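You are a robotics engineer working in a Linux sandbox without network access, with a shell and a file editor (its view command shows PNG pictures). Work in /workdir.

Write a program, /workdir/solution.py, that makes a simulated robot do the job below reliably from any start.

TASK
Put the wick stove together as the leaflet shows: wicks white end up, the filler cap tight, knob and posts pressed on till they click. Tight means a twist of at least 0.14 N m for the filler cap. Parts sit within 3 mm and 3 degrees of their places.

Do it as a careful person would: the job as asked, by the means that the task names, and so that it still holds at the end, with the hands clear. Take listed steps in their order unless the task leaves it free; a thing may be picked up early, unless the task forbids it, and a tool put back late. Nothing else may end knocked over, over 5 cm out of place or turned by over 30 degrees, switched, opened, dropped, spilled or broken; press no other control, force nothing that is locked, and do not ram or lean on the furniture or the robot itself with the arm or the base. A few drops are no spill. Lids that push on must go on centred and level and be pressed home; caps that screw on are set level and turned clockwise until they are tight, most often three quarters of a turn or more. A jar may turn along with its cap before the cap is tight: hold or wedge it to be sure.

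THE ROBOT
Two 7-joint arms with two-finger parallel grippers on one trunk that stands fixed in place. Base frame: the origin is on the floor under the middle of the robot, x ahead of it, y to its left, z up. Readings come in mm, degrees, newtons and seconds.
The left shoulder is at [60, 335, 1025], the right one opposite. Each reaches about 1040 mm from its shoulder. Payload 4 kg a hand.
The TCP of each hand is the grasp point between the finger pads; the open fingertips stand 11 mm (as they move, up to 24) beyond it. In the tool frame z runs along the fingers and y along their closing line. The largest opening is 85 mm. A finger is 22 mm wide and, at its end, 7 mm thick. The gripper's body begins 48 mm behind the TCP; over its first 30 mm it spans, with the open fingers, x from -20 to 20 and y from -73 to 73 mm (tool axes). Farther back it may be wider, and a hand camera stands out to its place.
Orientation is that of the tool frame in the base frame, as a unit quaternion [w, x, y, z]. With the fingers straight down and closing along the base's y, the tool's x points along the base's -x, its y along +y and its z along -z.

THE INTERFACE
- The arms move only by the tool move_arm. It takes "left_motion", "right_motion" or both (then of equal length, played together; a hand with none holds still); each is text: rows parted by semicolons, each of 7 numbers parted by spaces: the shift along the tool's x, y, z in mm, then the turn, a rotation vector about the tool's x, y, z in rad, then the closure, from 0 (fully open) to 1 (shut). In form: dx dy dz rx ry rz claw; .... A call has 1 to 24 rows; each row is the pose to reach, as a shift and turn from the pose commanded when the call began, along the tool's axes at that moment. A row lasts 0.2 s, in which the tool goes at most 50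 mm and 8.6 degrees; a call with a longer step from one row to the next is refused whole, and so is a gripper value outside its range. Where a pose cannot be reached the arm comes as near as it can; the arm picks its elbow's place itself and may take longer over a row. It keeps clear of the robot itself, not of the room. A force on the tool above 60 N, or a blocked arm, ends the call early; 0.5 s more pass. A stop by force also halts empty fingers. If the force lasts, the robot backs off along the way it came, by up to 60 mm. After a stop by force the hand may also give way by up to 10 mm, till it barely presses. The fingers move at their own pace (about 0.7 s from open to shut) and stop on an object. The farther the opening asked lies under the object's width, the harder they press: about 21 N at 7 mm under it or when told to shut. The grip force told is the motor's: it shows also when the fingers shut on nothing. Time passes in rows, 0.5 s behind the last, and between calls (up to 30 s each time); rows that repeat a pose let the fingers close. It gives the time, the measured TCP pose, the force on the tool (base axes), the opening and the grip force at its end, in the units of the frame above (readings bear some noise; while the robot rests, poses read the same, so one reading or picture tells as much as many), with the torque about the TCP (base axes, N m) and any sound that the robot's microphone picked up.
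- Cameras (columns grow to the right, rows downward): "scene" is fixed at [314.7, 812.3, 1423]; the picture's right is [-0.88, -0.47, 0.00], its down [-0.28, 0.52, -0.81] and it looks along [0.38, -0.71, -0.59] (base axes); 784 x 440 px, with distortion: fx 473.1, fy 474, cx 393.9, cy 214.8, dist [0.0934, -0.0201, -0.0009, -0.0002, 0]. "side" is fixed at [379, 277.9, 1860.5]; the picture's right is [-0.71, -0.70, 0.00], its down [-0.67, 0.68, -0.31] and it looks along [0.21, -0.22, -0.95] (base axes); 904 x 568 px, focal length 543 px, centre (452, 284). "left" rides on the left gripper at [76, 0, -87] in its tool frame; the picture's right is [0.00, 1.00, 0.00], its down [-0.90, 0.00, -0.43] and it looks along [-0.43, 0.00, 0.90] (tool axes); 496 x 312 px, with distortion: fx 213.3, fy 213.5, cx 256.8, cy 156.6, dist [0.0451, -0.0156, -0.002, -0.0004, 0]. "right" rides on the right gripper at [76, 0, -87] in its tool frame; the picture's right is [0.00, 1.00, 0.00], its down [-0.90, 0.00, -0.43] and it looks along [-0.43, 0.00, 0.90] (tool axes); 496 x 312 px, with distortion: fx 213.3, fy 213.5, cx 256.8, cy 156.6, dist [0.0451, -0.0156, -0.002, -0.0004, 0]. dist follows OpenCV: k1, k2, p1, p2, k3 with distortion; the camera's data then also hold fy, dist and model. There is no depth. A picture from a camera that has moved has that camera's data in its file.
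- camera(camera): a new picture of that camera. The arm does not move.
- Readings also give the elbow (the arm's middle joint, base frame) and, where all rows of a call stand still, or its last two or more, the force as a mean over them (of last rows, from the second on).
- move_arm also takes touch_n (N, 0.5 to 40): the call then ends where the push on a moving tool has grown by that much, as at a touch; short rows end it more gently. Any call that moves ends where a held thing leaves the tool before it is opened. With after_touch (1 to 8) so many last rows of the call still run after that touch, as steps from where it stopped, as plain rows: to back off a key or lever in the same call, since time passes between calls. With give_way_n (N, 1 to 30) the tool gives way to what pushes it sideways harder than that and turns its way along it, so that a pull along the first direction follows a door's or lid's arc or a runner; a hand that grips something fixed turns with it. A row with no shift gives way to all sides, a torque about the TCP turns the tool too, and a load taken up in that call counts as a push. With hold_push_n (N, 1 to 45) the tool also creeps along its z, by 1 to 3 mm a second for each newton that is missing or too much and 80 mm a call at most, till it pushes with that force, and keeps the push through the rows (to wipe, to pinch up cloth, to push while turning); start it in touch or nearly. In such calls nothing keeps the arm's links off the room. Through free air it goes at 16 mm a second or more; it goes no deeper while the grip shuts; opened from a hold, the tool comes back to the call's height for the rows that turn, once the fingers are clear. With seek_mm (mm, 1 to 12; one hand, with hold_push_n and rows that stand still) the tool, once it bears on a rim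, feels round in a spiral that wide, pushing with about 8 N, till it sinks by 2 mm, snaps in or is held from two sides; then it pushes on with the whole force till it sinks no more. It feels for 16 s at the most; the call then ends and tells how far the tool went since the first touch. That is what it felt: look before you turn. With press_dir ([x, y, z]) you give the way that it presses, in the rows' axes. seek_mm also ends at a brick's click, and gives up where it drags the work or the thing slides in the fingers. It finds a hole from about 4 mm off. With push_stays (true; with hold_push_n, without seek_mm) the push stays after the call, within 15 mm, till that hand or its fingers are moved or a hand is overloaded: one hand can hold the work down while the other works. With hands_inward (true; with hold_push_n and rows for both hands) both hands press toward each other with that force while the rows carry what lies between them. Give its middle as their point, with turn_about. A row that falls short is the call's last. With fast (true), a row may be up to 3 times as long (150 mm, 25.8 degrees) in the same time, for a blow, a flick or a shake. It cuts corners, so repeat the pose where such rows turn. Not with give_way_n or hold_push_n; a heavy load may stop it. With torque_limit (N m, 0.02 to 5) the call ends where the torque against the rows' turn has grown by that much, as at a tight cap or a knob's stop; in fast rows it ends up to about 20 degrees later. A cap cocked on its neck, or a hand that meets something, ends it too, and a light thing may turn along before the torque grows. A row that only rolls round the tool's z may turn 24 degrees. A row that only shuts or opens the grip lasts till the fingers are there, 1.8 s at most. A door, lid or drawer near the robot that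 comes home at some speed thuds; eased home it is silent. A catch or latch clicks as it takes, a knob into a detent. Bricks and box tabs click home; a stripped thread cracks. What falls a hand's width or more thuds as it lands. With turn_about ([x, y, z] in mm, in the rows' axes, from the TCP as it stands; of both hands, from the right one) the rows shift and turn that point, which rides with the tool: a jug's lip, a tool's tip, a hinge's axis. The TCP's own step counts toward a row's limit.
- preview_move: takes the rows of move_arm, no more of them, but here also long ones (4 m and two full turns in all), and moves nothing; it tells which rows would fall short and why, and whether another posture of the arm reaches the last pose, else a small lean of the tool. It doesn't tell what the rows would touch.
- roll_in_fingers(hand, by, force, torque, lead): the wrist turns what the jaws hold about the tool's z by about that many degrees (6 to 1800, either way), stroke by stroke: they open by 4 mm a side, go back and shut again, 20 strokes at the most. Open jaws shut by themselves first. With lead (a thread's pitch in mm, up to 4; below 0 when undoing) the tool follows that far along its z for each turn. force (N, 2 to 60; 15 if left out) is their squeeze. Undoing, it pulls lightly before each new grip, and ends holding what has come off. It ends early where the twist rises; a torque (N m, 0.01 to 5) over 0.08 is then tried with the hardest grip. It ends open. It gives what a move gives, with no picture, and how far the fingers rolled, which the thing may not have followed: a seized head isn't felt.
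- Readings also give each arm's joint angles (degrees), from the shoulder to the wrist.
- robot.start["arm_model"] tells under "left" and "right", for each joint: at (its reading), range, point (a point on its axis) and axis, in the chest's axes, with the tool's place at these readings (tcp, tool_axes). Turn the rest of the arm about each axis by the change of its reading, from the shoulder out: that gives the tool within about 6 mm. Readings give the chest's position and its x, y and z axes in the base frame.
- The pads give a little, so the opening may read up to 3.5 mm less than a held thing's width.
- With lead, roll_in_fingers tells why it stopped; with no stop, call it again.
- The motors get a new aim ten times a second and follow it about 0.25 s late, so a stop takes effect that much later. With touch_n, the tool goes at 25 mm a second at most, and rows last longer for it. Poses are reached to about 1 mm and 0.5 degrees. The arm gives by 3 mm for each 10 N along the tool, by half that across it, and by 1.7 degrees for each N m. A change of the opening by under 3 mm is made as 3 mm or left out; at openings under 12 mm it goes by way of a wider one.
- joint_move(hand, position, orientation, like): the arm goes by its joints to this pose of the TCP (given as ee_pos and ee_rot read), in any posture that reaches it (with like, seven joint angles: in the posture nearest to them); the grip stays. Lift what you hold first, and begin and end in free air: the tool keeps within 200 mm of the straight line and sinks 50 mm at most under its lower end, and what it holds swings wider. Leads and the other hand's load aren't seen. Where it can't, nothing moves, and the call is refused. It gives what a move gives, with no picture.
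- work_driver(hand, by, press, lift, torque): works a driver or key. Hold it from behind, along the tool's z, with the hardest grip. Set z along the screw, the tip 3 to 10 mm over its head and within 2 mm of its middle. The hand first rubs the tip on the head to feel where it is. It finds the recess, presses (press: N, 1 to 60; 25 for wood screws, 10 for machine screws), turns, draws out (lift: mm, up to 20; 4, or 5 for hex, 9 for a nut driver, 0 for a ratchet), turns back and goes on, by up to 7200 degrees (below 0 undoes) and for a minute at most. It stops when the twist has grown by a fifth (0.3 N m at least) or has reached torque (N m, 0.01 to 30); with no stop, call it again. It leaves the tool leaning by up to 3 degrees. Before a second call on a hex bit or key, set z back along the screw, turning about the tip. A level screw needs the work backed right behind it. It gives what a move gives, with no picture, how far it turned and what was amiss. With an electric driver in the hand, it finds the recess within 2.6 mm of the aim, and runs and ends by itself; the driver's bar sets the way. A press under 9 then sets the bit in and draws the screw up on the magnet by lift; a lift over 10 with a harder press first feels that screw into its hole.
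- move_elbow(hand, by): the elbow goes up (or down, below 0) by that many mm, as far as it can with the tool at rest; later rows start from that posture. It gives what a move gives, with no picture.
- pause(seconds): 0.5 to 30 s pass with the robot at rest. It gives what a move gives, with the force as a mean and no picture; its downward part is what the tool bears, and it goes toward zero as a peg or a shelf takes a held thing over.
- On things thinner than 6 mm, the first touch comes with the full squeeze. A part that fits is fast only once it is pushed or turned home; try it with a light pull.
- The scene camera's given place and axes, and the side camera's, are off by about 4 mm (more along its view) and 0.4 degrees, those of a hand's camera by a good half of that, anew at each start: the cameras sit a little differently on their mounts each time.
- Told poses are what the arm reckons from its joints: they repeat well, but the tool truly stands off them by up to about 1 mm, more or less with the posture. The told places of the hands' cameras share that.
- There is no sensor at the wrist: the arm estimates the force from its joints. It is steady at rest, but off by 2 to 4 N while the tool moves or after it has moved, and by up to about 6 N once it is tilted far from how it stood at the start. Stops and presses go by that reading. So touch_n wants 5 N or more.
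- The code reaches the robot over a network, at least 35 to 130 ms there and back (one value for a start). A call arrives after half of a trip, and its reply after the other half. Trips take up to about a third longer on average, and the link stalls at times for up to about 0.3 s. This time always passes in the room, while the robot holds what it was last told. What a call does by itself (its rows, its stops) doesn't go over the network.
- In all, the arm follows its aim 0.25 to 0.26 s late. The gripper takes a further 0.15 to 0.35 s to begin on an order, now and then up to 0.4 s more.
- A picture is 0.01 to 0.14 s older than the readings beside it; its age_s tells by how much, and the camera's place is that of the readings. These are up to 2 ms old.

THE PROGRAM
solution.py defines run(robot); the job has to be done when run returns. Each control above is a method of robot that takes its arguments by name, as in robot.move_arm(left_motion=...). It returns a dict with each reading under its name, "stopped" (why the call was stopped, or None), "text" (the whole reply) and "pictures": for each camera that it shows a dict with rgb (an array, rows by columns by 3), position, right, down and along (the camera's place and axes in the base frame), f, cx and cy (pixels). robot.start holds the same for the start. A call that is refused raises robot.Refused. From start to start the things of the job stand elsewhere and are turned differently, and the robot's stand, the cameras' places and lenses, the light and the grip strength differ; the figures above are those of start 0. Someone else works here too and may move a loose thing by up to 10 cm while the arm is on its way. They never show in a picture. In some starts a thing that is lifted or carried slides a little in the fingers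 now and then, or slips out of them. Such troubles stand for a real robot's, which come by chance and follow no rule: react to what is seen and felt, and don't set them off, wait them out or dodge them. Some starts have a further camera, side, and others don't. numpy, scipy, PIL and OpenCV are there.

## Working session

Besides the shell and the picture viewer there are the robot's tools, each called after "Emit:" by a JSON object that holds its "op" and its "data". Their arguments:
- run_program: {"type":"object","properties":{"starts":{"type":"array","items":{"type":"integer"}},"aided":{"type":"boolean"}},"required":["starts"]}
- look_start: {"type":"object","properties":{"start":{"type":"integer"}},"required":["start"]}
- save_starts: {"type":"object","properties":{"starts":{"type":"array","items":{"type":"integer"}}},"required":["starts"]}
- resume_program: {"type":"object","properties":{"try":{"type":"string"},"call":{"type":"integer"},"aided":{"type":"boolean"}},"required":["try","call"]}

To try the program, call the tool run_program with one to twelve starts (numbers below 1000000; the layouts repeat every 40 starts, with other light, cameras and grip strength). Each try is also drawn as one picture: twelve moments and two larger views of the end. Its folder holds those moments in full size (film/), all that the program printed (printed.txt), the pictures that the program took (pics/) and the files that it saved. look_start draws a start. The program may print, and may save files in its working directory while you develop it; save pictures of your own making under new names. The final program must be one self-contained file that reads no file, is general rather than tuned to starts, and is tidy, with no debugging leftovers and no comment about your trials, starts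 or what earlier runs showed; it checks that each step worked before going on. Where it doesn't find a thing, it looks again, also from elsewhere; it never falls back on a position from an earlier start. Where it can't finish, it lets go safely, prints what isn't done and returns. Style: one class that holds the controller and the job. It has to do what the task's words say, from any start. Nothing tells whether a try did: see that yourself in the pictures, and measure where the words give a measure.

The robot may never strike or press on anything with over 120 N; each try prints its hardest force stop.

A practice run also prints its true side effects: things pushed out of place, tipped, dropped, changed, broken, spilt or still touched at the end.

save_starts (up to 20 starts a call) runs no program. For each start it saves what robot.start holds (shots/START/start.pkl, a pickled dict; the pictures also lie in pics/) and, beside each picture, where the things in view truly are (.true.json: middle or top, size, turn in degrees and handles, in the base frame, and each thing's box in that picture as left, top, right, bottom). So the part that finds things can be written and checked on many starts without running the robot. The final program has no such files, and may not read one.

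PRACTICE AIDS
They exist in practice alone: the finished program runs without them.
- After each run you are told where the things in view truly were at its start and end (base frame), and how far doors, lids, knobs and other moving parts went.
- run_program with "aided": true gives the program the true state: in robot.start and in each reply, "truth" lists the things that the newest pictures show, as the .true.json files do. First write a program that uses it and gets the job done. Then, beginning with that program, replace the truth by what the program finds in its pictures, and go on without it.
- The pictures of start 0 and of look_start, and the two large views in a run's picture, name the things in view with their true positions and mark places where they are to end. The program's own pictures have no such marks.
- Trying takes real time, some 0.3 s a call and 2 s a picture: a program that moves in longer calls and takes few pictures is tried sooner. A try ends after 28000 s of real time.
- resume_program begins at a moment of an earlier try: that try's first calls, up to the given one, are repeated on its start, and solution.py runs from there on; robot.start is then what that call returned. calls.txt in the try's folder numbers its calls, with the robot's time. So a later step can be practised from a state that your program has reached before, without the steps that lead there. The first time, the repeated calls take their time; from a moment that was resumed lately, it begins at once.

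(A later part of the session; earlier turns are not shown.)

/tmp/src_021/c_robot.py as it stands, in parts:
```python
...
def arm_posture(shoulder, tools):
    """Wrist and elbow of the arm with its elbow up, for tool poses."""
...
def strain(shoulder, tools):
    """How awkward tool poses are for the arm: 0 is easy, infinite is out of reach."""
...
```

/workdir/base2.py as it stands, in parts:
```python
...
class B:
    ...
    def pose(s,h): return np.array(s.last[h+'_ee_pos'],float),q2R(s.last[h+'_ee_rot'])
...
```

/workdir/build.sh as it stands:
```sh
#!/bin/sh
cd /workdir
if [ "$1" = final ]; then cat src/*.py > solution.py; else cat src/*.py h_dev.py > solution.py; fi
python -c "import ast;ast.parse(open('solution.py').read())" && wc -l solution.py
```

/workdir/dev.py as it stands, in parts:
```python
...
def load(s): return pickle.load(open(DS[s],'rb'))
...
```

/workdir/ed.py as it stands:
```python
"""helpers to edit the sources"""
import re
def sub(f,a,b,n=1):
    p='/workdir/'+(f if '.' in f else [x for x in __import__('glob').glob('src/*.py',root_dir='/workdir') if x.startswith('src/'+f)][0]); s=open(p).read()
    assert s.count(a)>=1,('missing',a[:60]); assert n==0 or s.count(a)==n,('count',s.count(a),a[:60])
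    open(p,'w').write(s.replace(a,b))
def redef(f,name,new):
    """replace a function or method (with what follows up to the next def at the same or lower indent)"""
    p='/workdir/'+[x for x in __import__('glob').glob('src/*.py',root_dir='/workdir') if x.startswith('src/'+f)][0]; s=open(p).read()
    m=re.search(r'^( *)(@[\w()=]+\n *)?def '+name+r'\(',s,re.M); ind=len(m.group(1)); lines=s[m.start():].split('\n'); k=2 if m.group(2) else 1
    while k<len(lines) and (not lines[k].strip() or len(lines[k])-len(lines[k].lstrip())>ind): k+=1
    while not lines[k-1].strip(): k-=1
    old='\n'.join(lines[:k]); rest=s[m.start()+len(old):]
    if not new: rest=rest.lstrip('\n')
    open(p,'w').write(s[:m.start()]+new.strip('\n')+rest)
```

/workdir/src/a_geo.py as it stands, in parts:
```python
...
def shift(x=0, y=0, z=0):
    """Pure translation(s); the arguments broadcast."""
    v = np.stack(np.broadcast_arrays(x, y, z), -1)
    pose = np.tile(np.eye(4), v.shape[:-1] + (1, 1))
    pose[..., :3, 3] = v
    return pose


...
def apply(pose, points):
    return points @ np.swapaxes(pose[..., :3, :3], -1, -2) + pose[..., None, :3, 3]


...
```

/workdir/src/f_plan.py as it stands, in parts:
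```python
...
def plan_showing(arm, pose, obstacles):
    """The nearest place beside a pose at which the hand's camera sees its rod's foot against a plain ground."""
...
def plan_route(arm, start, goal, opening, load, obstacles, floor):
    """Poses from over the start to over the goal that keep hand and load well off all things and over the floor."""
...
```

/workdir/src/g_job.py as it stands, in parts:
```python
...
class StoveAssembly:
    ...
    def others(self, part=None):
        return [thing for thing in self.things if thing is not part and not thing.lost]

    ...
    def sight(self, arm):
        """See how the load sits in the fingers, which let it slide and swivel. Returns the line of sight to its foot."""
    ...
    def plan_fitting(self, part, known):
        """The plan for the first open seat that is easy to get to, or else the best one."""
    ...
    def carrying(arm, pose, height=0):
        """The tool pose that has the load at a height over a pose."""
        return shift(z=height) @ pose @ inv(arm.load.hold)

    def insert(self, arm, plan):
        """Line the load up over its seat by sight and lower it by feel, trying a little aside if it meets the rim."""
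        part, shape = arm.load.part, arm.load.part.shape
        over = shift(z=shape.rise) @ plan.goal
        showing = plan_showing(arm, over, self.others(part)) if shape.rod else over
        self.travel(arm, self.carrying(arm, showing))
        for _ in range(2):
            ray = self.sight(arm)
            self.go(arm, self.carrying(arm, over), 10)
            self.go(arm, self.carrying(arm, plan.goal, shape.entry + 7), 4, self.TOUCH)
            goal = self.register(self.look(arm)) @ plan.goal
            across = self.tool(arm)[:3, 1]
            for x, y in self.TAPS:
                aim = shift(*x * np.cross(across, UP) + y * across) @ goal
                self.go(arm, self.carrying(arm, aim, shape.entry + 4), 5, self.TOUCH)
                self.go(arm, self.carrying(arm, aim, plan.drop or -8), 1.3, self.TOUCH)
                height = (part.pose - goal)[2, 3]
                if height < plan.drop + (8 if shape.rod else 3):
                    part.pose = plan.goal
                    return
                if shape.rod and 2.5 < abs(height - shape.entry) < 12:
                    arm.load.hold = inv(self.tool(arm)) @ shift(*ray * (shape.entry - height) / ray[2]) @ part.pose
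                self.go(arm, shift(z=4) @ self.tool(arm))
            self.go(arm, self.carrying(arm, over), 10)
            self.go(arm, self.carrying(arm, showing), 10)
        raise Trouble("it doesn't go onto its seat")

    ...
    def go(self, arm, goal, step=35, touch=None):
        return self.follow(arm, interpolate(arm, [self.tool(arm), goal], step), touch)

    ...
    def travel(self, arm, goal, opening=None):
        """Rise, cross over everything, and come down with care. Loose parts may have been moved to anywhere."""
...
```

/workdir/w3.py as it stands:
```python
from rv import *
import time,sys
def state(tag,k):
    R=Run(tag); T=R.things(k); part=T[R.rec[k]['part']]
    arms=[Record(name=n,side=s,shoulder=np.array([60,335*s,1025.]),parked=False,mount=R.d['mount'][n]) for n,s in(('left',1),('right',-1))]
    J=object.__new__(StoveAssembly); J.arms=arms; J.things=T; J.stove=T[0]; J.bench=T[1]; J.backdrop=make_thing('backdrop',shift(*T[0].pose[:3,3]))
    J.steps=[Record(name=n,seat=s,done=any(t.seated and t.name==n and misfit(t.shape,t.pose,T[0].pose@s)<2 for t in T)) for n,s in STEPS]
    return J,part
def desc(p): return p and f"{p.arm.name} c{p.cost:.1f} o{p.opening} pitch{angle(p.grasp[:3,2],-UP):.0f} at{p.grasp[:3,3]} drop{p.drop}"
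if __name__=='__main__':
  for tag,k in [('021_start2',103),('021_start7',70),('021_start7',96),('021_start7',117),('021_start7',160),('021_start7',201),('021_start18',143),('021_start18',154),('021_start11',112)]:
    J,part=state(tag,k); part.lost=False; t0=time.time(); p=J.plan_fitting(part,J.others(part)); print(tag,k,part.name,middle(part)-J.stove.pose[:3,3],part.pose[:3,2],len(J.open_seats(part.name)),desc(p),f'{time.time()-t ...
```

Emit:
{"op": "run_program", "data": {"starts": [2,11,8,16,20,22,23,24], "aided": true}}

```text
start 2: the program ran to its end; ended at 1583 s after 669 calls; force stops 0; side effects: none; picture: runs/022_start2/film.png
truly, at the start (base frame, mm): stove wick middle [384.0, 420.0, 774.0], turned -90.0 degrees; stove wick middle [384.0, 384.0, 774.0], turned -90.0 degrees; stove wick middle [384.0, 348.0, 774.0], turned -90.0 degrees; stove wick middle [384.0, 312.0, 774.0], turned -90.0 degrees; stove wick middle [424.0, 420.0, 774.0], turned -90.0 degrees; stove wick middle [424.0, 384.0, 774.0], turned -90.0 degrees; stove wick middle [424.0, 348.0, 774.0], turned -90.0 degrees; stove wick middle [424.0, 312.0, 774.0], turned -90.0 degrees; inner chimney middle [434.0, -331.0, 778.0], turned 12.0 degrees; outer chimney middle [659.0, -65.0, 787.0], turned -175.0 degrees; heat shield middle [619.0, -215.0, 794.0], turned -90.0 degrees; flame spreader middle [504.0, -69.0, 755.0], turned 54.0 degrees; pan support middle [643.0, 434.0, 752.0], turned -175.0 degrees; filler cap middle [460.0, 574.0, 744.0], turned 8.0 degrees; wick knob middle [417.0, 194.0, 750.0], turned 5.0 degrees; support post middle [504.0, -180.0, 824.0], turned -90.0 degrees
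truly, at the end (base frame, mm): stove wick middle [599.0, 115.0, 836.0], turned 10.0 degrees; stove wick middle [549.0, 95.0, 836.0], turned -146.0 degrees; stove wick middle [529.0, 144.0, 836.0], turned -100.0 degrees; stove wick middle [579.0, 166.0, 836.0], turned -74.0 degrees; stove wick middle [578.0, 95.0, 836.0], turned 155.0 degrees; stove wick middle [529.0, 115.0, 836.0], turned -172.0 degrees; stove wick middle [550.0, 165.0, 836.0], turned 23.0 degrees; stove wick middle [599.0, 144.0, 836.0], turned 13.0 degrees; inner chimney middle [564.0, 129.0, 891.0], turned -168.0 degrees; outer chimney middle [564.0, 131.0, 894.0], turned -179.0 degrees; heat shield middle [565.0, 130.0, 901.0], turned -124.0 degrees; flame spreader middle [565.0, 129.0, 940.0], turned 82.0 degrees; pan support middle [563.0, 131.0, 969.0], turned 150.0 degrees; filler cap middle [516.0, 213.0, 834.0], turned -151.0 degrees; wick knob middle [516.0, 47.0, 839.0], turned -51.0 degrees; support post middle [609.0, 208.0, 887.0], turned 174.0 degrees
knob: it slipped out of the fingers.
inner chimney: it slipped out of the fingers.
post: it slipped out of the fingers.
The stove is put together.

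start 11: the program ran to its end; ended at 1161 s after 539 calls; force stops 0; side effects: none; picture: runs/022_start11/film.png
truly, at the start (base frame, mm): stove wick middle [534.0, 270.0, 774.0], turned -90.0 degrees; stove wick middle [534.0, 234.0, 774.0], turned -90.0 degrees; stove wick middle [534.0, 198.0, 774.0], turned -90.0 degrees; stove wick middle [534.0, 162.0, 774.0], turned -90.0 degrees; stove wick middle [574.0, 270.0, 774.0], turned -90.0 degrees; stove wick middle [574.0, 234.0, 774.0], turned -90.0 degrees; stove wick middle [574.0, 198.0, 774.0], turned -90.0 degrees; stove wick middle [574.0, 162.0, 774.0], turned -90.0 degrees; inner chimney middle [512.0, -189.0, 784.0], turned -135.0 degrees; outer chimney middle [784.0, -220.0, 787.0], turned -90.0 degrees; heat shield middle [769.0, -365.0, 794.0], turned -90.0 degrees; flame spreader middle [546.0, -470.0, 749.0], turned -59.0 degrees; pan support middle [790.0, 291.0, 752.0], turned 89.0 degrees; filler cap middle [528.0, 432.0, 738.0], turned -125.0 degrees; wick knob middle [497.0, -376.0, 750.0], turned 63.0 degrees; support post middle [654.0, -330.0, 824.0], turned -90.0 degrees
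truly, at the end (base frame, mm): stove wick middle [750.0, -35.0, 836.0], turned -163.0 degrees; stove wick middle [700.0, -55.0, 836.0], turned -110.0 degrees; stove wick middle [679.0, -6.0, 836.0], turned -48.0 degrees; stove wick middle [728.0, 15.0, 836.0], turned -126.0 degrees; stove wick middle [728.0, -55.0, 836.0], turned 168.0 degrees; stove wick middle [679.0, -35.0, 836.0], turned -30.0 degrees; stove wick middle [700.0, 15.0, 836.0], turned -52.0 degrees; stove wick middle [749.0, -5.0, 836.0], turned -164.0 degrees; inner chimney middle [715.0, -20.0, 891.0], turned 167.0 degrees; outer chimney middle [713.0, -20.0, 894.0], turned -91.0 degrees; heat shield middle [715.0, -21.0, 901.0], turned -94.0 degrees; flame spreader middle [715.0, -21.0, 940.0], turned 63.0 degrees; pan support middle [715.0, -20.0, 969.0], turned 30.0 degrees; filler cap middle [666.0, 63.0, 834.0], turned 91.0 degrees; wick knob middle [666.0, -103.0, 839.0], turned 106.0 degrees; support post middle [759.0, 58.0, 887.0], turned -3.0 degrees
The stove is put together.

start 8: the program ran to its end; ended at 1274 s after 584 calls; force stops 0; side effects: none; picture: runs/022_start8/film.png
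truly, at the start (base frame, mm): stove wick middle [434.0, 220.0, 774.0], turned -90.0 degrees; stove wick middle [434.0, 184.0, 774.0], turned -90.0 degrees; stove wick middle [434.0, 148.0, 774.0], turned -90.0 degrees; stove wick middle [434.0, 112.0, 774.0], turned -90.0 degrees; stove wick middle [474.0, 220.0, 774.0], turned -90.0 degrees; stove wick middle [474.0, 184.0, 774.0], turned -90.0 degrees; stove wick middle [474.0, 148.0, 774.0], turned -90.0 degrees; stove wick middle [474.0, 112.0, 774.0], turned -90.0 degrees; inner chimney middle [492.0, -373.0, 784.0], turned 68.0 degrees; outer chimney middle [647.0, -268.0, 787.0], turned -53.0 degrees; heat shield middle [669.0, -415.0, 794.0], turned -90.0 degrees; flame spreader middle [467.0, -468.0, 755.0], turned 41.0 degrees; pan support middle [664.0, 244.0, 752.0], turned 166.0 degrees; filler cap middle [402.0, 370.0, 745.0], turned -32.0 degrees; wick knob middle [442.0, 49.0, 750.0], turned -169.0 degrees; support post middle [554.0, -380.0, 824.0], turned -90.0 degrees
truly, at the end (base frame, mm): stove wick middle [649.0, -85.0, 836.0], turned 172.0 degrees; stove wick middle [600.0, -105.0, 836.0], turned -128.0 degrees; stove wick middle [579.0, -56.0, 836.0], turned -146.0 degrees; stove wick middle [629.0, -35.0, 836.0], turned -140.0 degrees; stove wick middle [629.0, -105.0, 836.0], turned -73.0 degrees; stove wick middle [579.0, -84.0, 836.0], turned -134.0 degrees; stove wick middle [600.0, -35.0, 836.0], turned 143.0 degrees; stove wick middle [650.0, -55.0, 836.0], turned -177.0 degrees; inner chimney middle [614.0, -70.0, 891.0], turned 129.0 degrees; outer chimney middle [614.0, -69.0, 894.0], turned 56.0 degrees; heat shield middle [613.0, -70.0, 901.0], turned -84.0 degrees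; flame spreader middle [614.0, -70.0, 940.0], turned 98.0 degrees; pan support middle [614.0, -70.0, 969.0], turned 30.0 degrees; filler cap middle [566.0, 13.0, 834.0], turned 153.0 degrees; wick knob middle [566.0, -153.0, 839.0], turned -159.0 degrees; support post middle [659.0, 8.0, 887.0], turned 25.0 degrees
knob: it slipped out of the fingers.
post: it slipped out of the fingers.
The stove is put together.

start 16: the program ran to its end; ended at 1171 s after 540 calls; force stops 0; side effects: none; picture: runs/022_start16/film.png
truly, at the start (base frame, mm): stove wick middle [484.0, 320.0, 774.0], turned -90.0 degrees; stove wick middle [484.0, 284.0, 774.0], turned -90.0 degrees; stove wick middle [484.0, 248.0, 774.0], turned -90.0 degrees; stove wick middle [484.0, 212.0, 774.0], turned -90.0 degrees; stove wick middle [524.0, 320.0, 774.0], turned -90.0 degrees; stove wick middle [524.0, 284.0, 774.0], turned -90.0 degrees; stove wick middle [524.0, 248.0, 774.0], turned -90.0 degrees; stove wick middle [524.0, 212.0, 774.0], turned -90.0 degrees; inner chimney middle [444.0, -49.0, 784.0], turned -66.0 degrees; outer chimney middle [606.0, -175.0, 787.0], turned 73.0 degrees; heat shield middle [719.0, -315.0, 794.0], turned -90.0 degrees; flame spreader middle [451.0, -274.0, 755.0], turned -147.0 degrees; pan support middle [708.0, 337.0, 752.0], turned 1.0 degrees; filler cap middle [511.0, 442.0, 750.0], turned -166.0 degrees; wick knob middle [441.0, -186.0, 750.0], turned -169.0 degrees; support post middle [604.0, -280.0, 824.0], turned -90.0 degrees
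truly, at the end (base frame, mm): stove wick middle [699.0, 15.0, 836.0], turned 173.0 degrees; stove wick middle [649.0, -5.0, 836.0], turned 176.0 degrees; stove wick middle [630.0, 45.0, 836.0], turned -106.0 degrees; stove wick middle [679.0, 65.0, 836.0], turned -180.0 degrees; stove wick middle [679.0, -5.0, 836.0], turned 179.0 degrees; stove wick middle [629.0, 16.0, 836.0], turned -165.0 degrees; stove wick middle [650.0, 65.0, 836.0], turned -45.0 degrees; stove wick middle [699.0, 45.0, 836.0], turned -44.0 degrees; outer chimney middle [665.0, 31.0, 894.0], turned 64.0 degrees; heat shield middle [665.0, 30.0, 901.0], turned -99.0 degrees; flame spreader middle [665.0, 29.0, 940.0], turned -112.0 degrees; pan support middle [665.0, 30.0, 969.0], turned 30.0 degrees; filler cap middle [616.0, 113.0, 834.0], turned 158.0 degrees; wick knob middle [616.0, -53.0, 839.0], turned -138.0 degrees; support post middle [709.0, 108.0, 887.0], turned 6.0 degrees; support post middle [574.0, 30.0, 887.0], turned -24.0 degrees
The stove is put together.

start 20: the program ran to its end; ended at 1179 s after 557 calls; force stops 0; side effects: none; picture: runs/022_start20/film.png
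truly, at the start (base frame, mm): stove wick middle [484.0, 370.0, 774.0], turned -90.0 degrees; stove wick middle [484.0, 334.0, 774.0], turned -90.0 degrees; stove wick middle [484.0, 298.0, 774.0], turned -90.0 degrees; stove wick middle [484.0, 262.0, 774.0], turned -90.0 degrees; stove wick middle [524.0, 370.0, 774.0], turned -90.0 degrees; stove wick middle [524.0, 334.0, 774.0], turned -90.0 degrees; stove wick middle [524.0, 298.0, 774.0], turned -90.0 degrees; stove wick middle [524.0, 262.0, 774.0], turned -90.0 degrees; inner chimney middle [466.0, -98.0, 784.0], turned -79.0 degrees; outer chimney middle [766.0, -124.0, 787.0], turned -2.0 degrees; heat shield middle [719.0, -265.0, 794.0], turned -90.0 degrees; flame spreader middle [445.0, -274.0, 755.0], turned 29.0 degrees; pan support middle [669.0, 363.0, 752.0], turned 16.0 degrees; filler cap middle [476.0, 493.0, 750.0], turned -146.0 degrees; wick knob middle [528.0, -317.0, 750.0], turned 55.0 degrees; support post middle [604.0, -230.0, 824.0], turned -90.0 degrees
truly, at the end (base frame, mm): stove wick middle [699.0, 65.0, 836.0], turned -94.0 degrees; stove wick middle [650.0, 45.0, 836.0], turned 180.0 degrees; stove wick middle [629.0, 94.0, 836.0], turned -80.0 degrees; stove wick middle [679.0, 114.0, 836.0], turned -92.0 degrees; stove wick middle [679.0, 45.0, 836.0], turned -81.0 degrees; stove wick middle [629.0, 65.0, 836.0], turned -119.0 degrees; stove wick middle [650.0, 115.0, 836.0], turned -137.0 degrees; stove wick middle [700.0, 94.0, 836.0], turned -27.0 degrees; inner chimney middle [665.0, 79.0, 891.0], turned 13.0 degrees; outer chimney middle [663.0, 80.0, 894.0], turned -37.0 degrees; heat shield middle [665.0, 78.0, 901.0], turned -144.0 degrees; flame spreader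 middle [665.0, 79.0, 940.0], turned 104.0 degrees; pan support middle [665.0, 79.0, 969.0], turned 30.0 degrees; filler cap middle [616.0, 163.0, 834.0], turned 110.0 degrees; wick knob middle [616.0, -3.0, 839.0], turned 160.0 degrees; support post middle [709.0, 158.0, 887.0], turned -74.0 degrees
The stove is put together.

start 22: the program ran to its end; ended at 1400 s after 624 calls; force stops 0; side effects: none; picture: runs/022_start22/film.png
truly, at the start (base frame, mm): stove wick middle [434.0, 270.0, 774.0], turned -90.0 degrees; stove wick middle [434.0, 234.0, 774.0], turned -90.0 degrees; stove wick middle [434.0, 198.0, 774.0], turned -90.0 degrees; stove wick middle [434.0, 162.0, 774.0], turned -90.0 degrees; stove wick middle [474.0, 270.0, 774.0], turned -90.0 degrees; stove wick middle [474.0, 234.0, 774.0], turned -90.0 degrees; stove wick middle [474.0, 198.0, 774.0], turned -90.0 degrees; stove wick middle [474.0, 162.0, 774.0], turned -90.0 degrees; inner chimney middle [443.0, -16.0, 784.0], turned -171.0 degrees; outer chimney middle [684.0, -220.0, 787.0], turned -90.0 degrees; heat shield middle [661.0, -355.0, 794.0], turned 88.0 degrees; flame spreader middle [494.0, -411.0, 755.0], turned 104.0 degrees; pan support middle [659.0, 231.0, 752.0], turned 173.0 degrees; filler cap middle [422.0, 425.0, 738.0], turned -154.0 degrees; wick knob middle [573.0, -468.0, 743.0], turned 141.0 degrees; support post middle [554.0, -330.0, 824.0], turned -90.0 degrees
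truly, at the end (base frame, mm): stove wick middle [649.0, -35.0, 836.0], turned -129.0 degrees; stove wick middle [599.0, -55.0, 836.0], turned -79.0 degrees; stove wick middle [579.0, -6.0, 836.0], turned -169.0 degrees; stove wick middle [629.0, 15.0, 836.0], turned -136.0 degrees; stove wick middle [629.0, -55.0, 836.0], turned -86.0 degrees; stove wick middle [579.0, -35.0, 836.0], turned -105.0 degrees; stove wick middle [599.0, 15.0, 836.0], turned 146.0 degrees; stove wick middle [650.0, -5.0, 836.0], turned -154.0 degrees; inner chimney middle [615.0, -20.0, 891.0], turned -150.0 degrees; outer chimney middle [614.0, -20.0, 894.0], turned -83.0 degrees; heat shield middle [613.0, -20.0, 901.0], turned 154.0 degrees; flame spreader middle [615.0, -19.0, 940.0], turned 11.0 degrees; pan support middle [615.0, -19.0, 969.0], turned 150.0 degrees; filler cap middle [566.0, 63.0, 834.0], turned 42.0 degrees; wick knob middle [566.0, -103.0, 839.0], turned -40.0 degrees; support post middle [659.0, -98.0, 887.0], turned -50.0 degrees
flame spreader: the fingers missed it.
post: the arm didn't get there.
post: the arm didn't get there.
post: the arm didn't get there.
The stove is put together.

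start 23: the program ran to its end; ended at 1345 s after 619 calls; force stops 0; side effects: none; picture: runs/022_start23/film.png
truly, at the start (base frame, mm): stove wick middle [534.0, 420.0, 774.0], turned -90.0 degrees; stove wick middle [534.0, 384.0, 774.0], turned -90.0 degrees; stove wick middle [534.0, 348.0, 774.0], turned -90.0 degrees; stove wick middle [534.0, 312.0, 774.0], turned -90.0 degrees; stove wick middle [574.0, 420.0, 774.0], turned -90.0 degrees; stove wick middle [574.0, 384.0, 774.0], turned -90.0 degrees; stove wick middle [574.0, 348.0, 774.0], turned -90.0 degrees; stove wick middle [574.0, 312.0, 774.0], turned -90.0 degrees; inner chimney middle [523.0, 9.0, 784.0], turned -78.0 degrees; outer chimney middle [802.0, -74.0, 787.0], turned -11.0 degrees; heat shield middle [769.0, -215.0, 794.0], turned -90.0 degrees; flame spreader middle [607.0, -66.0, 755.0], turned 69.0 degrees; pan support middle [760.0, 373.0, 752.0], turned 90.0 degrees; filler cap middle [581.0, 476.0, 750.0], turned -54.0 degrees; wick knob middle [476.0, -246.0, 744.0], turned 73.0 degrees; support post middle [654.0, -180.0, 824.0], turned -90.0 degrees
truly, at the end (base frame, mm): stove wick middle [749.0, 115.0, 836.0], turned -171.0 degrees; stove wick middle [700.0, 95.0, 836.0], turned -37.0 degrees; stove wick middle [680.0, 145.0, 836.0], turned -5.0 degrees; stove wick middle [729.0, 165.0, 836.0], turned -155.0 degrees; stove wick middle [729.0, 95.0, 836.0], turned -74.0 degrees; stove wick middle [680.0, 115.0, 836.0], turned -42.0 degrees; stove wick middle [700.0, 165.0, 836.0], turned -55.0 degrees; stove wick middle [750.0, 145.0, 836.0], turned -159.0 degrees; inner chimney middle [715.0, 131.0, 891.0], turned 5.0 degrees;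 outer chimney middle [714.0, 129.0, 894.0], turned 66.0 degrees; heat shield middle [714.0, 131.0, 901.0], turned -14.0 degrees; flame spreader middle [715.0, 131.0, 940.0], turned 142.0 degrees; pan support middle [715.0, 130.0, 969.0], turned 30.0 degrees; filler cap middle [666.0, 213.0, 834.0], turned 169.0 degrees; wick knob middle [666.0, 47.0, 839.0], turned -114.0 degrees; support post middle [759.0, 208.0, 887.0], turned -163.0 degrees
wick: it slipped out of the fingers.
outer chimney: it is no longer in its place.
post: the arm didn't get there.
The stove is put together.

start 24: the program ran to its end; ended at 1195 s after 554 calls; force stops 0; side effects: none; picture: runs/022_start24/film.png
truly, at the start (base frame, mm): stove wick middle [434.0, 370.0, 774.0], turned -90.0 degrees; stove wick middle [434.0, 334.0, 774.0], turned -90.0 degrees; stove wick middle [434.0, 298.0, 774.0], turned -90.0 degrees; stove wick middle [434.0, 262.0, 774.0], turned -90.0 degrees; stove wick middle [474.0, 370.0, 774.0], turned -90.0 degrees; stove wick middle [474.0, 334.0, 774.0], turned -90.0 degrees; stove wick middle [474.0, 298.0, 774.0], turned -90.0 degrees; stove wick middle [474.0, 262.0, 774.0], turned -90.0 degrees; inner chimney middle [530.0, -133.0, 784.0], turned 107.0 degrees; outer chimney middle [663.0, -137.0, 787.0], turned -178.0 degrees; heat shield middle [663.0, -365.0, 793.0], turned 98.0 degrees; flame spreader middle [443.0, -337.0, 755.0], turned 146.0 degrees; pan support middle [637.0, 439.0, 752.0], turned 35.0 degrees; filler cap middle [415.0, 440.0, 750.0], turned 150.0 degrees; wick knob middle [432.0, -215.0, 750.0], turned -169.0 degrees; support post middle [554.0, -230.0, 824.0], turned -90.0 degrees
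truly, at the end (base frame, mm): stove wick middle [649.0, 65.0, 836.0], turned -178.0 degrees; stove wick middle [600.0, 45.0, 836.0], turned -118.0 degrees; stove wick middle [579.0, 95.0, 836.0], turned -129.0 degrees; stove wick middle [629.0, 115.0, 836.0], turned -118.0 degrees; stove wick middle [629.0, 45.0, 836.0], turned -108.0 degrees; stove wick middle [579.0, 66.0, 836.0], turned -101.0 degrees; stove wick middle [600.0, 115.0, 836.0], turned -164.0 degrees; stove wick middle [649.0, 94.0, 836.0], turned -107.0 degrees; inner chimney middle [615.0, 80.0, 891.0], turned 113.0 degrees; outer chimney middle [615.0, 80.0, 894.0], turned 124.0 degrees; heat shield middle [614.0, 80.0, 901.0], turned -140.0 degrees; flame spreader middle [614.0, 81.0, 940.0], turned -25.0 degrees; pan support middle [615.0, 80.0, 969.0], turned 30.0 degrees; filler cap middle [566.0, 163.0, 834.0], turned 7.0 degrees; wick knob middle [566.0, -3.0, 839.0], turned 161.0 degrees; support post middle [659.0, 158.0, 887.0], turned -131.0 degrees
The stove is put together.
```

```bash
cd /workdir; for s in 22 23; do echo == $s; grep -B3 -A3 "TROUBLE.*didn't get" runs/022_start$s/log.txt | cut -c1-260; done; tail -qn1 runs/022_*/log.txt
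```

```text
== 22
486/111  plan_fitting post right c1.2 w12/28 pitch15 at[  3.9   2.2 154.6] drop0
491/112  pick ev0.12 moved[ 0.4  0.3 -0. ] w12.0 f37.9 err[-0.   0.4  1.3] T0/0
493/112    ! ['right hand out of reach, approached as far as the arm can: row 11 (row 11: joint 4 at its end (1 is at the shoulder); short by 12.0 mm and 2.0 degrees)']
493/112 TROUBLE bring>insert>travel the arm didn't get there {'ev': 0.12, 's': 0.22}
502/114   find_in_holes True {'ev': 0.39, 's': 0.22}
502/114  locate post [ -59.7 -309.3   81.8] T0 {'ev': 0.39, 's': 0.22} err[-0.3  0.1  1.1] T0/0
502/114  plan_fitting post right c1.2 w12/28 pitch15 at[  3.1   3.1 154.6] drop0
507/115  pick ev0.13 moved[ 0.2  0.3 -0.2] w12.0 f37.6 err[-0.3  0.2  0.9] T0/0
509/115    ! ['right hand out of reach, approached as far as the arm can: row 11 (row 11: joint 4 at its end (1 is at the shoulder); short by 35.0 mm and 7.0 degrees)']
509/115 TROUBLE bring>insert>travel the arm didn't get there {'ev': 0.13, 's': 0.22}
518/117   find_in_holes True {'ev': 0.34, 's': 0.22}
518/117  locate post [ -60.9 -310.4   81.6] T0 {'ev': 0.34, 's': 0.22} err[0.5 1.  0.9] T0/0
518/117  plan_fitting post right c1.2 w12/28 pitch15 at[ -0.    4.4 154.6] drop0
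523/118  pick ev0.14 moved[-0.4 -0.1 -0.3] w12.0 f37.5 err[0.4 0.9 0.6] T0/0
525/118    ! ['right hand out of reach, approached as far as the arm can: row 11 (row 11: joint 4 at its end (1 is at the shoulder); short by 10.0 mm and 2.0 degrees)']
525/118 TROUBLE bring>insert>travel the arm didn't get there {'ev': 0.14, 's': 0.22}
530/118  plan_fitting post right c1.2 w12/28 pitch15 at[  3.9   2.2 154.6] drop0
537/119  pick ev0.16 moved[ 0.2 -0.1 -0.5] w12.0 f38.0 err[  1.  -40.7   0.7] T0/0
541/120    sight hold[ 0.4 -0.4 -0.6]r[0.1 0.4 0. ] err[ 80.7 391.9  91.4] T1/0
== 23
511/114  plan_fitting post left c2.5 w12/28 pitch45 at[  8.6   8.6 150.2] drop0
518/115  pick ev0.29 moved[-0.4  0.3  0.1] w11.8 f40.6 err[-0.1 -0.   0.6] T0/0
520/115    ! ['left hand out of reach, approached as far as the arm can: row 10 (row 10: joint 4 at its end (1 is at the shoulder); short by 20.0 mm and 0.0 degrees)']
520/115 TROUBLE bring>insert>travel the arm didn't get there {'ev': 0.29, 's': 0.32}
530/117   find_in_holes True {'ev': 0.35, 's': 0.32}
530/117  locate post [ -60.7 -310.6   82.1] T0 {'ev': 0.35, 's': 0.32} err[-0.1 -0.4  0.5] T0/0
530/117  plan_fitting post left c2.2 w12/28 pitch45 at[-11.7   3.1 150.2] drop0
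539/118 END t1160.8 real1084 cpu157 mem343
540/118 END t1170.5 real1113 cpu160 mem340
669/154 END t1583.1 real1501 cpu320 mem344
557/118 END t1178.6 real1138 cpu159 mem345
624/138 END t1399.7 real1313 cpu220 mem338
619/135 END t1345.2 real1234 cpu196 mem336
554/118 END t1195.1 real1149 cpu171 mem337
584/132 END t1273.6 real1191 cpu199 mem341
```

```bash
cd /workdir && awk '/^49[0-8] /' runs/022_start22/moves.txt | cut -c1-200; awk '/^51[7-9] |^52[0-3] /' runs/022_start23/moves.txt | cut -c1-200; cat > w4.py <<'E'
from w3 import *
for tag,k in [('022_start22',112),('022_start23',115)]:
    J,part=state(tag,k); known=J.others(part); p=J.plan_fitting(part,known); print(desc(p)); arm=p.arm
    arm.load=Record(part=part,grip=p.grip,hold=inv(p.grasp))
    over=shift(z=27)@p.goal; showing=plan_showing(arm,over,known); print(over[:3,3],showing[:3,3])
    pts=apply(arm.load.hold,part.shape.points)
    for g in (over,showing):
        route=plan_route(arm,p.pose@p.grasp,g@p.grasp,12,pts,known,763)
        w,e=arm_posture(arm.shoulder,route); print(route[::3,:3,3].round().astype(int).tolist()); print(norm(w-arm.shoulder,axis=1).round()[::2],strain(arm.shoulder,route).max())
E
python w4.py
```

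```text
490 t1109.7 move_ r n10 {'touch_n': 7} p[551.4, -326.3, 898.3] F[-0.3, -0.2, 0.7] w27.6 f0.1 J[22, 30, 20, 99, 5, 46, -68] 
491 t1111.4 move_ r n2  p[551.4, -326.3, 898.5] F[0.0, 0.4, 0.9] w12.0 f37.9 J[22, 30, 20, 99, 5, 46, -69] 
492 t1115.1 move_ r n4  p[552.1, -325.9, 945.4] F[0.2, 0.3, -1.4] w12.0 f38.2 J[23, 26, 20, 95, 6, 54, -68] 
493 t1118.6 move_ r n20  p[725.3, -63.1, 1049.1] F[0.7, -0.5, -1.3] w12.0 f37.9 J[21, 62, -2, 2, 2, 104, -4] ['right hand out of reach, approached as far as the arm can: row 11 (row 11: joint 4 at its
494 t1123.3 move_ r n12  p[549.5, -326.2, 946.4] F[-0.3, -0.1, -0.3] w12.0 f38.1 J[23, 26, 20, 95, 6, 54, -68] 
495 t1125.5 move_ r n3 {'touch_n': 10} p[551.5, -326.2, 913.1] F[-0.2, 1.3, -0.4] w12.0 f37.7 J[23, 29, 20, 98, 6, 48, -69] 
496 t1129.4 move_ r n16 {'touch_n': 7} p[551.8, -326.4, 898.5] F[-0.6, -0.3, 0.9] w12.0 f37.4 J[22, 30, 20, 99, 5, 46, -69] ['stopped in row 16 (right hand): TOUCH']
497 t1130.8 move_ r n2  p[551.8, -326.4, 898.5] F[-0.4, -0.2, 0.6] w20.9 f0.1 J[22, 30, 20, 99, 5, 46, -69] 
498 t1132.7 move_ r n6  p[545.8, -316.5, 942.1] F[-0.2, 0.0, 1.0] w20.9 f0.2 J[24, 26, 20, 96, 6, 53, -69] 
517 t1125.0 move_ l n11 {'touch_n': 7} p[652.1, -168.8, 891.8] F[0.6, 1.0, 1.0] w28.5 f0.1 J[25, 57, -4, 61, -49, 46, -94] 
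518 t1126.4 move_ l n2  p[652.5, -168.1, 892.2] F[0.6, 1.2, 1.3] w11.8 f40.6 J[25, 57, -4, 61, -49, 46, -94] 
519 t1130.0 move_ l n4  p[652.3, -167.9, 938.8] F[0.5, 1.5, 1.0] w11.8 f40.9 J[26, 54, -2, 58, -47, 50, -99] 
520 t1133.2 move_ l n17  p[802.8, 80.8, 1048.1] F[0.1, 1.1, 1.8] w11.8 f41.1 J[3, 70, 2, 1, -45, 92, -114] ['left hand out of reach, approached as far as the arm can: row 10 (row 10: joint 4 at its en
521 t1137.4 move_ l n10  p[652.9, -169.3, 939.3] F[-0.7, 0.7, 1.7] w11.8 f41.3 J[26, 54, -3, 58, -45, 50, -100] 
522 t1139.5 move_ l n3 {'touch_n': 10} p[653.0, -168.4, 907.2] F[0.7, -0.1, 1.5] w11.8 f40.8 J[25, 56, -4, 60, -46, 47, -97] 
523 t1143.3 move_ l n16 {'touch_n': 7} p[652.9, -168.0, 892.0] F[-1.1, 2.3, 5.9] w11.8 f40.9 J[24, 57, -5, 61, -47, 46, -95] 
right c1.2 o28 pitch15 at[  3.85   2.22 154.6 ] drop0
[659.95  57.94 832.26] [634.95  62.94 832.26]
[[552, -326, 945], [545, -268, 956], [538, -210, 966], [531, -152, 976], [525, -94, 987], [518, -37, 997], [511, 21, 1007], [505, 79, 1017], [542, 87, 1019], [599, 71, 1017], [657, 55, 1015]]
[507. 511. 516. 522. 530. 539. 549. 560. 572. 586. 600. 615. 633. 653. 674. 697.] 0.49166173996466
[[552, -326, 945], [584, -278, 965], [616, -229, 984], [649, -181, 1004], [681, -133, 1024], [714, -84, 1043], [746, -36, 1063], [778, 12, 1083], [748, 36, 1094], [690, 48, 1102], [632, 60, 1107]]
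[507. 535. 563. 592. 620. 649. 678. 707. 736. 765. 794. 821. 795. 771. 748. 724.] inf
left c2.2 o28 pitch45 at[  8.59   8.59 150.15] drop0
[759.56 208.14 831.46] [769.56 193.14 831.46]
[[653, -168, 940], [646, -112, 950], [639, -55, 960], [632, 2, 970], [626, 58, 980], [619, 115, 990], [612, 172, 1000], [606, 228, 1009], [625, 255, 1014], [681, 240, 1013], [738, 225, 1011]]
[646. 625. 607. 590. 576. 564. 554. 547. 542. 540. 541. 544. 565. 597. 629. 662.] 0.5931672197790375
[[653, -168, 940], [683, -119, 962], [713, -70, 984], [743, -20, 1006], [773, 29, 1028], [803, 78, 1050], [833, 128, 1072], [861, 176, 1093], [804, 193, 1103]]
[646. 651. 658. 668. 680. 694. 710. 727. 747. 768. 790. 783. 752. 720.] inf
```

```bash
cd /workdir && python - <<'E'
from ed import *
sub('g_','''        self.travel(arm, self.carrying(arm, showing))
        for _ in range(2):
            ray = self.sight(arm)
''','''        self.travel(arm, self.carrying(arm, over))
        for _ in range(2):
            if shape.rod:
                self.go(arm, self.carrying(arm, plan_showing(arm, over, self.others(part))), 10)
            ray = self.sight(arm)
''')
sub('g_','''        showing = plan_showing(arm, over, self.others(part)) if shape.rod else over
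''','')
sub('g_','''            self.go(arm, self.carrying(arm, showing), 10)
''','')
E
sed -n '/def insert/,/raise Trouble/p' src/g_job.py; ./build.sh; grep -n "def interpolate" -A8 src/f_plan.py
```

```text
    def insert(self, arm, plan):
        """Line the load up over its seat by sight and lower it by feel, trying a little aside if it meets the rim."""
        part, shape = arm.load.part, arm.load.part.shape
        over = shift(z=shape.rise) @ plan.goal
        self.travel(arm, self.carrying(arm, over))
        for _ in range(2):
            if shape.rod:
                self.go(arm, self.carrying(arm, plan_showing(arm, over, self.others(part))), 10)
            ray = self.sight(arm)
            self.go(arm, self.carrying(arm, over), 10)
            self.go(arm, self.carrying(arm, plan.goal, shape.entry + 7), 4, self.TOUCH)
            goal = self.register(self.look(arm)) @ plan.goal
            across = self.tool(arm)[:3, 1]
            for x, y in self.TAPS:
                aim = shift(*x * np.cross(across, UP) + y * across) @ goal
                self.go(arm, self.carrying(arm, aim, shape.entry + 4), 5, self.TOUCH)
                self.go(arm, self.carrying(arm, aim, plan.drop or -8), 1.3, self.TOUCH)
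                height = (part.pose - goal)[2, 3]
                if height < plan.drop + (8 if shape.rod else 3):
                    part.pose = plan.goal
                    return
                if shape.rod and 2.5 < abs(height - shape.entry) < 12:
                    arm.load.hold = inv(self.tool(arm)) @ shift(*ray * (shape.entry - height) / ray[2]) @ part.pose
                self.go(arm, shift(z=4) @ self.tool(arm))
            self.go(arm, self.carrying(arm, over), 10)
        raise Trouble("it doesn't go onto its seat")
1709 solution.py
190:def interpolate(arm, waypoints, step, twist=7.5):
191-    """Tool poses after the first waypoint along all the others, at most `step` mm and `twist` degrees apart."""
192-    marks = np.array([coordinates(arm, tool) for tool in waypoints])
193-    legs = np.diff(marks, axis=0)
194-    reached = np.r_[0, np.cumsum(np.maximum(norm(legs[:, :3], axis=1) / step, norm(legs[:, 3:], axis=1) / twist) + 1e-6)]
195-    x, y, z, lean_x, lean_y, roll = (np.interp(span(0, reached[-1], 1)[1:], reached, values) for values in marks.T)
196-    return shift(x, y, z) @ turn(lean_x, lean_y) @ turn(z=roll) @ DOWN
197-
198-
```

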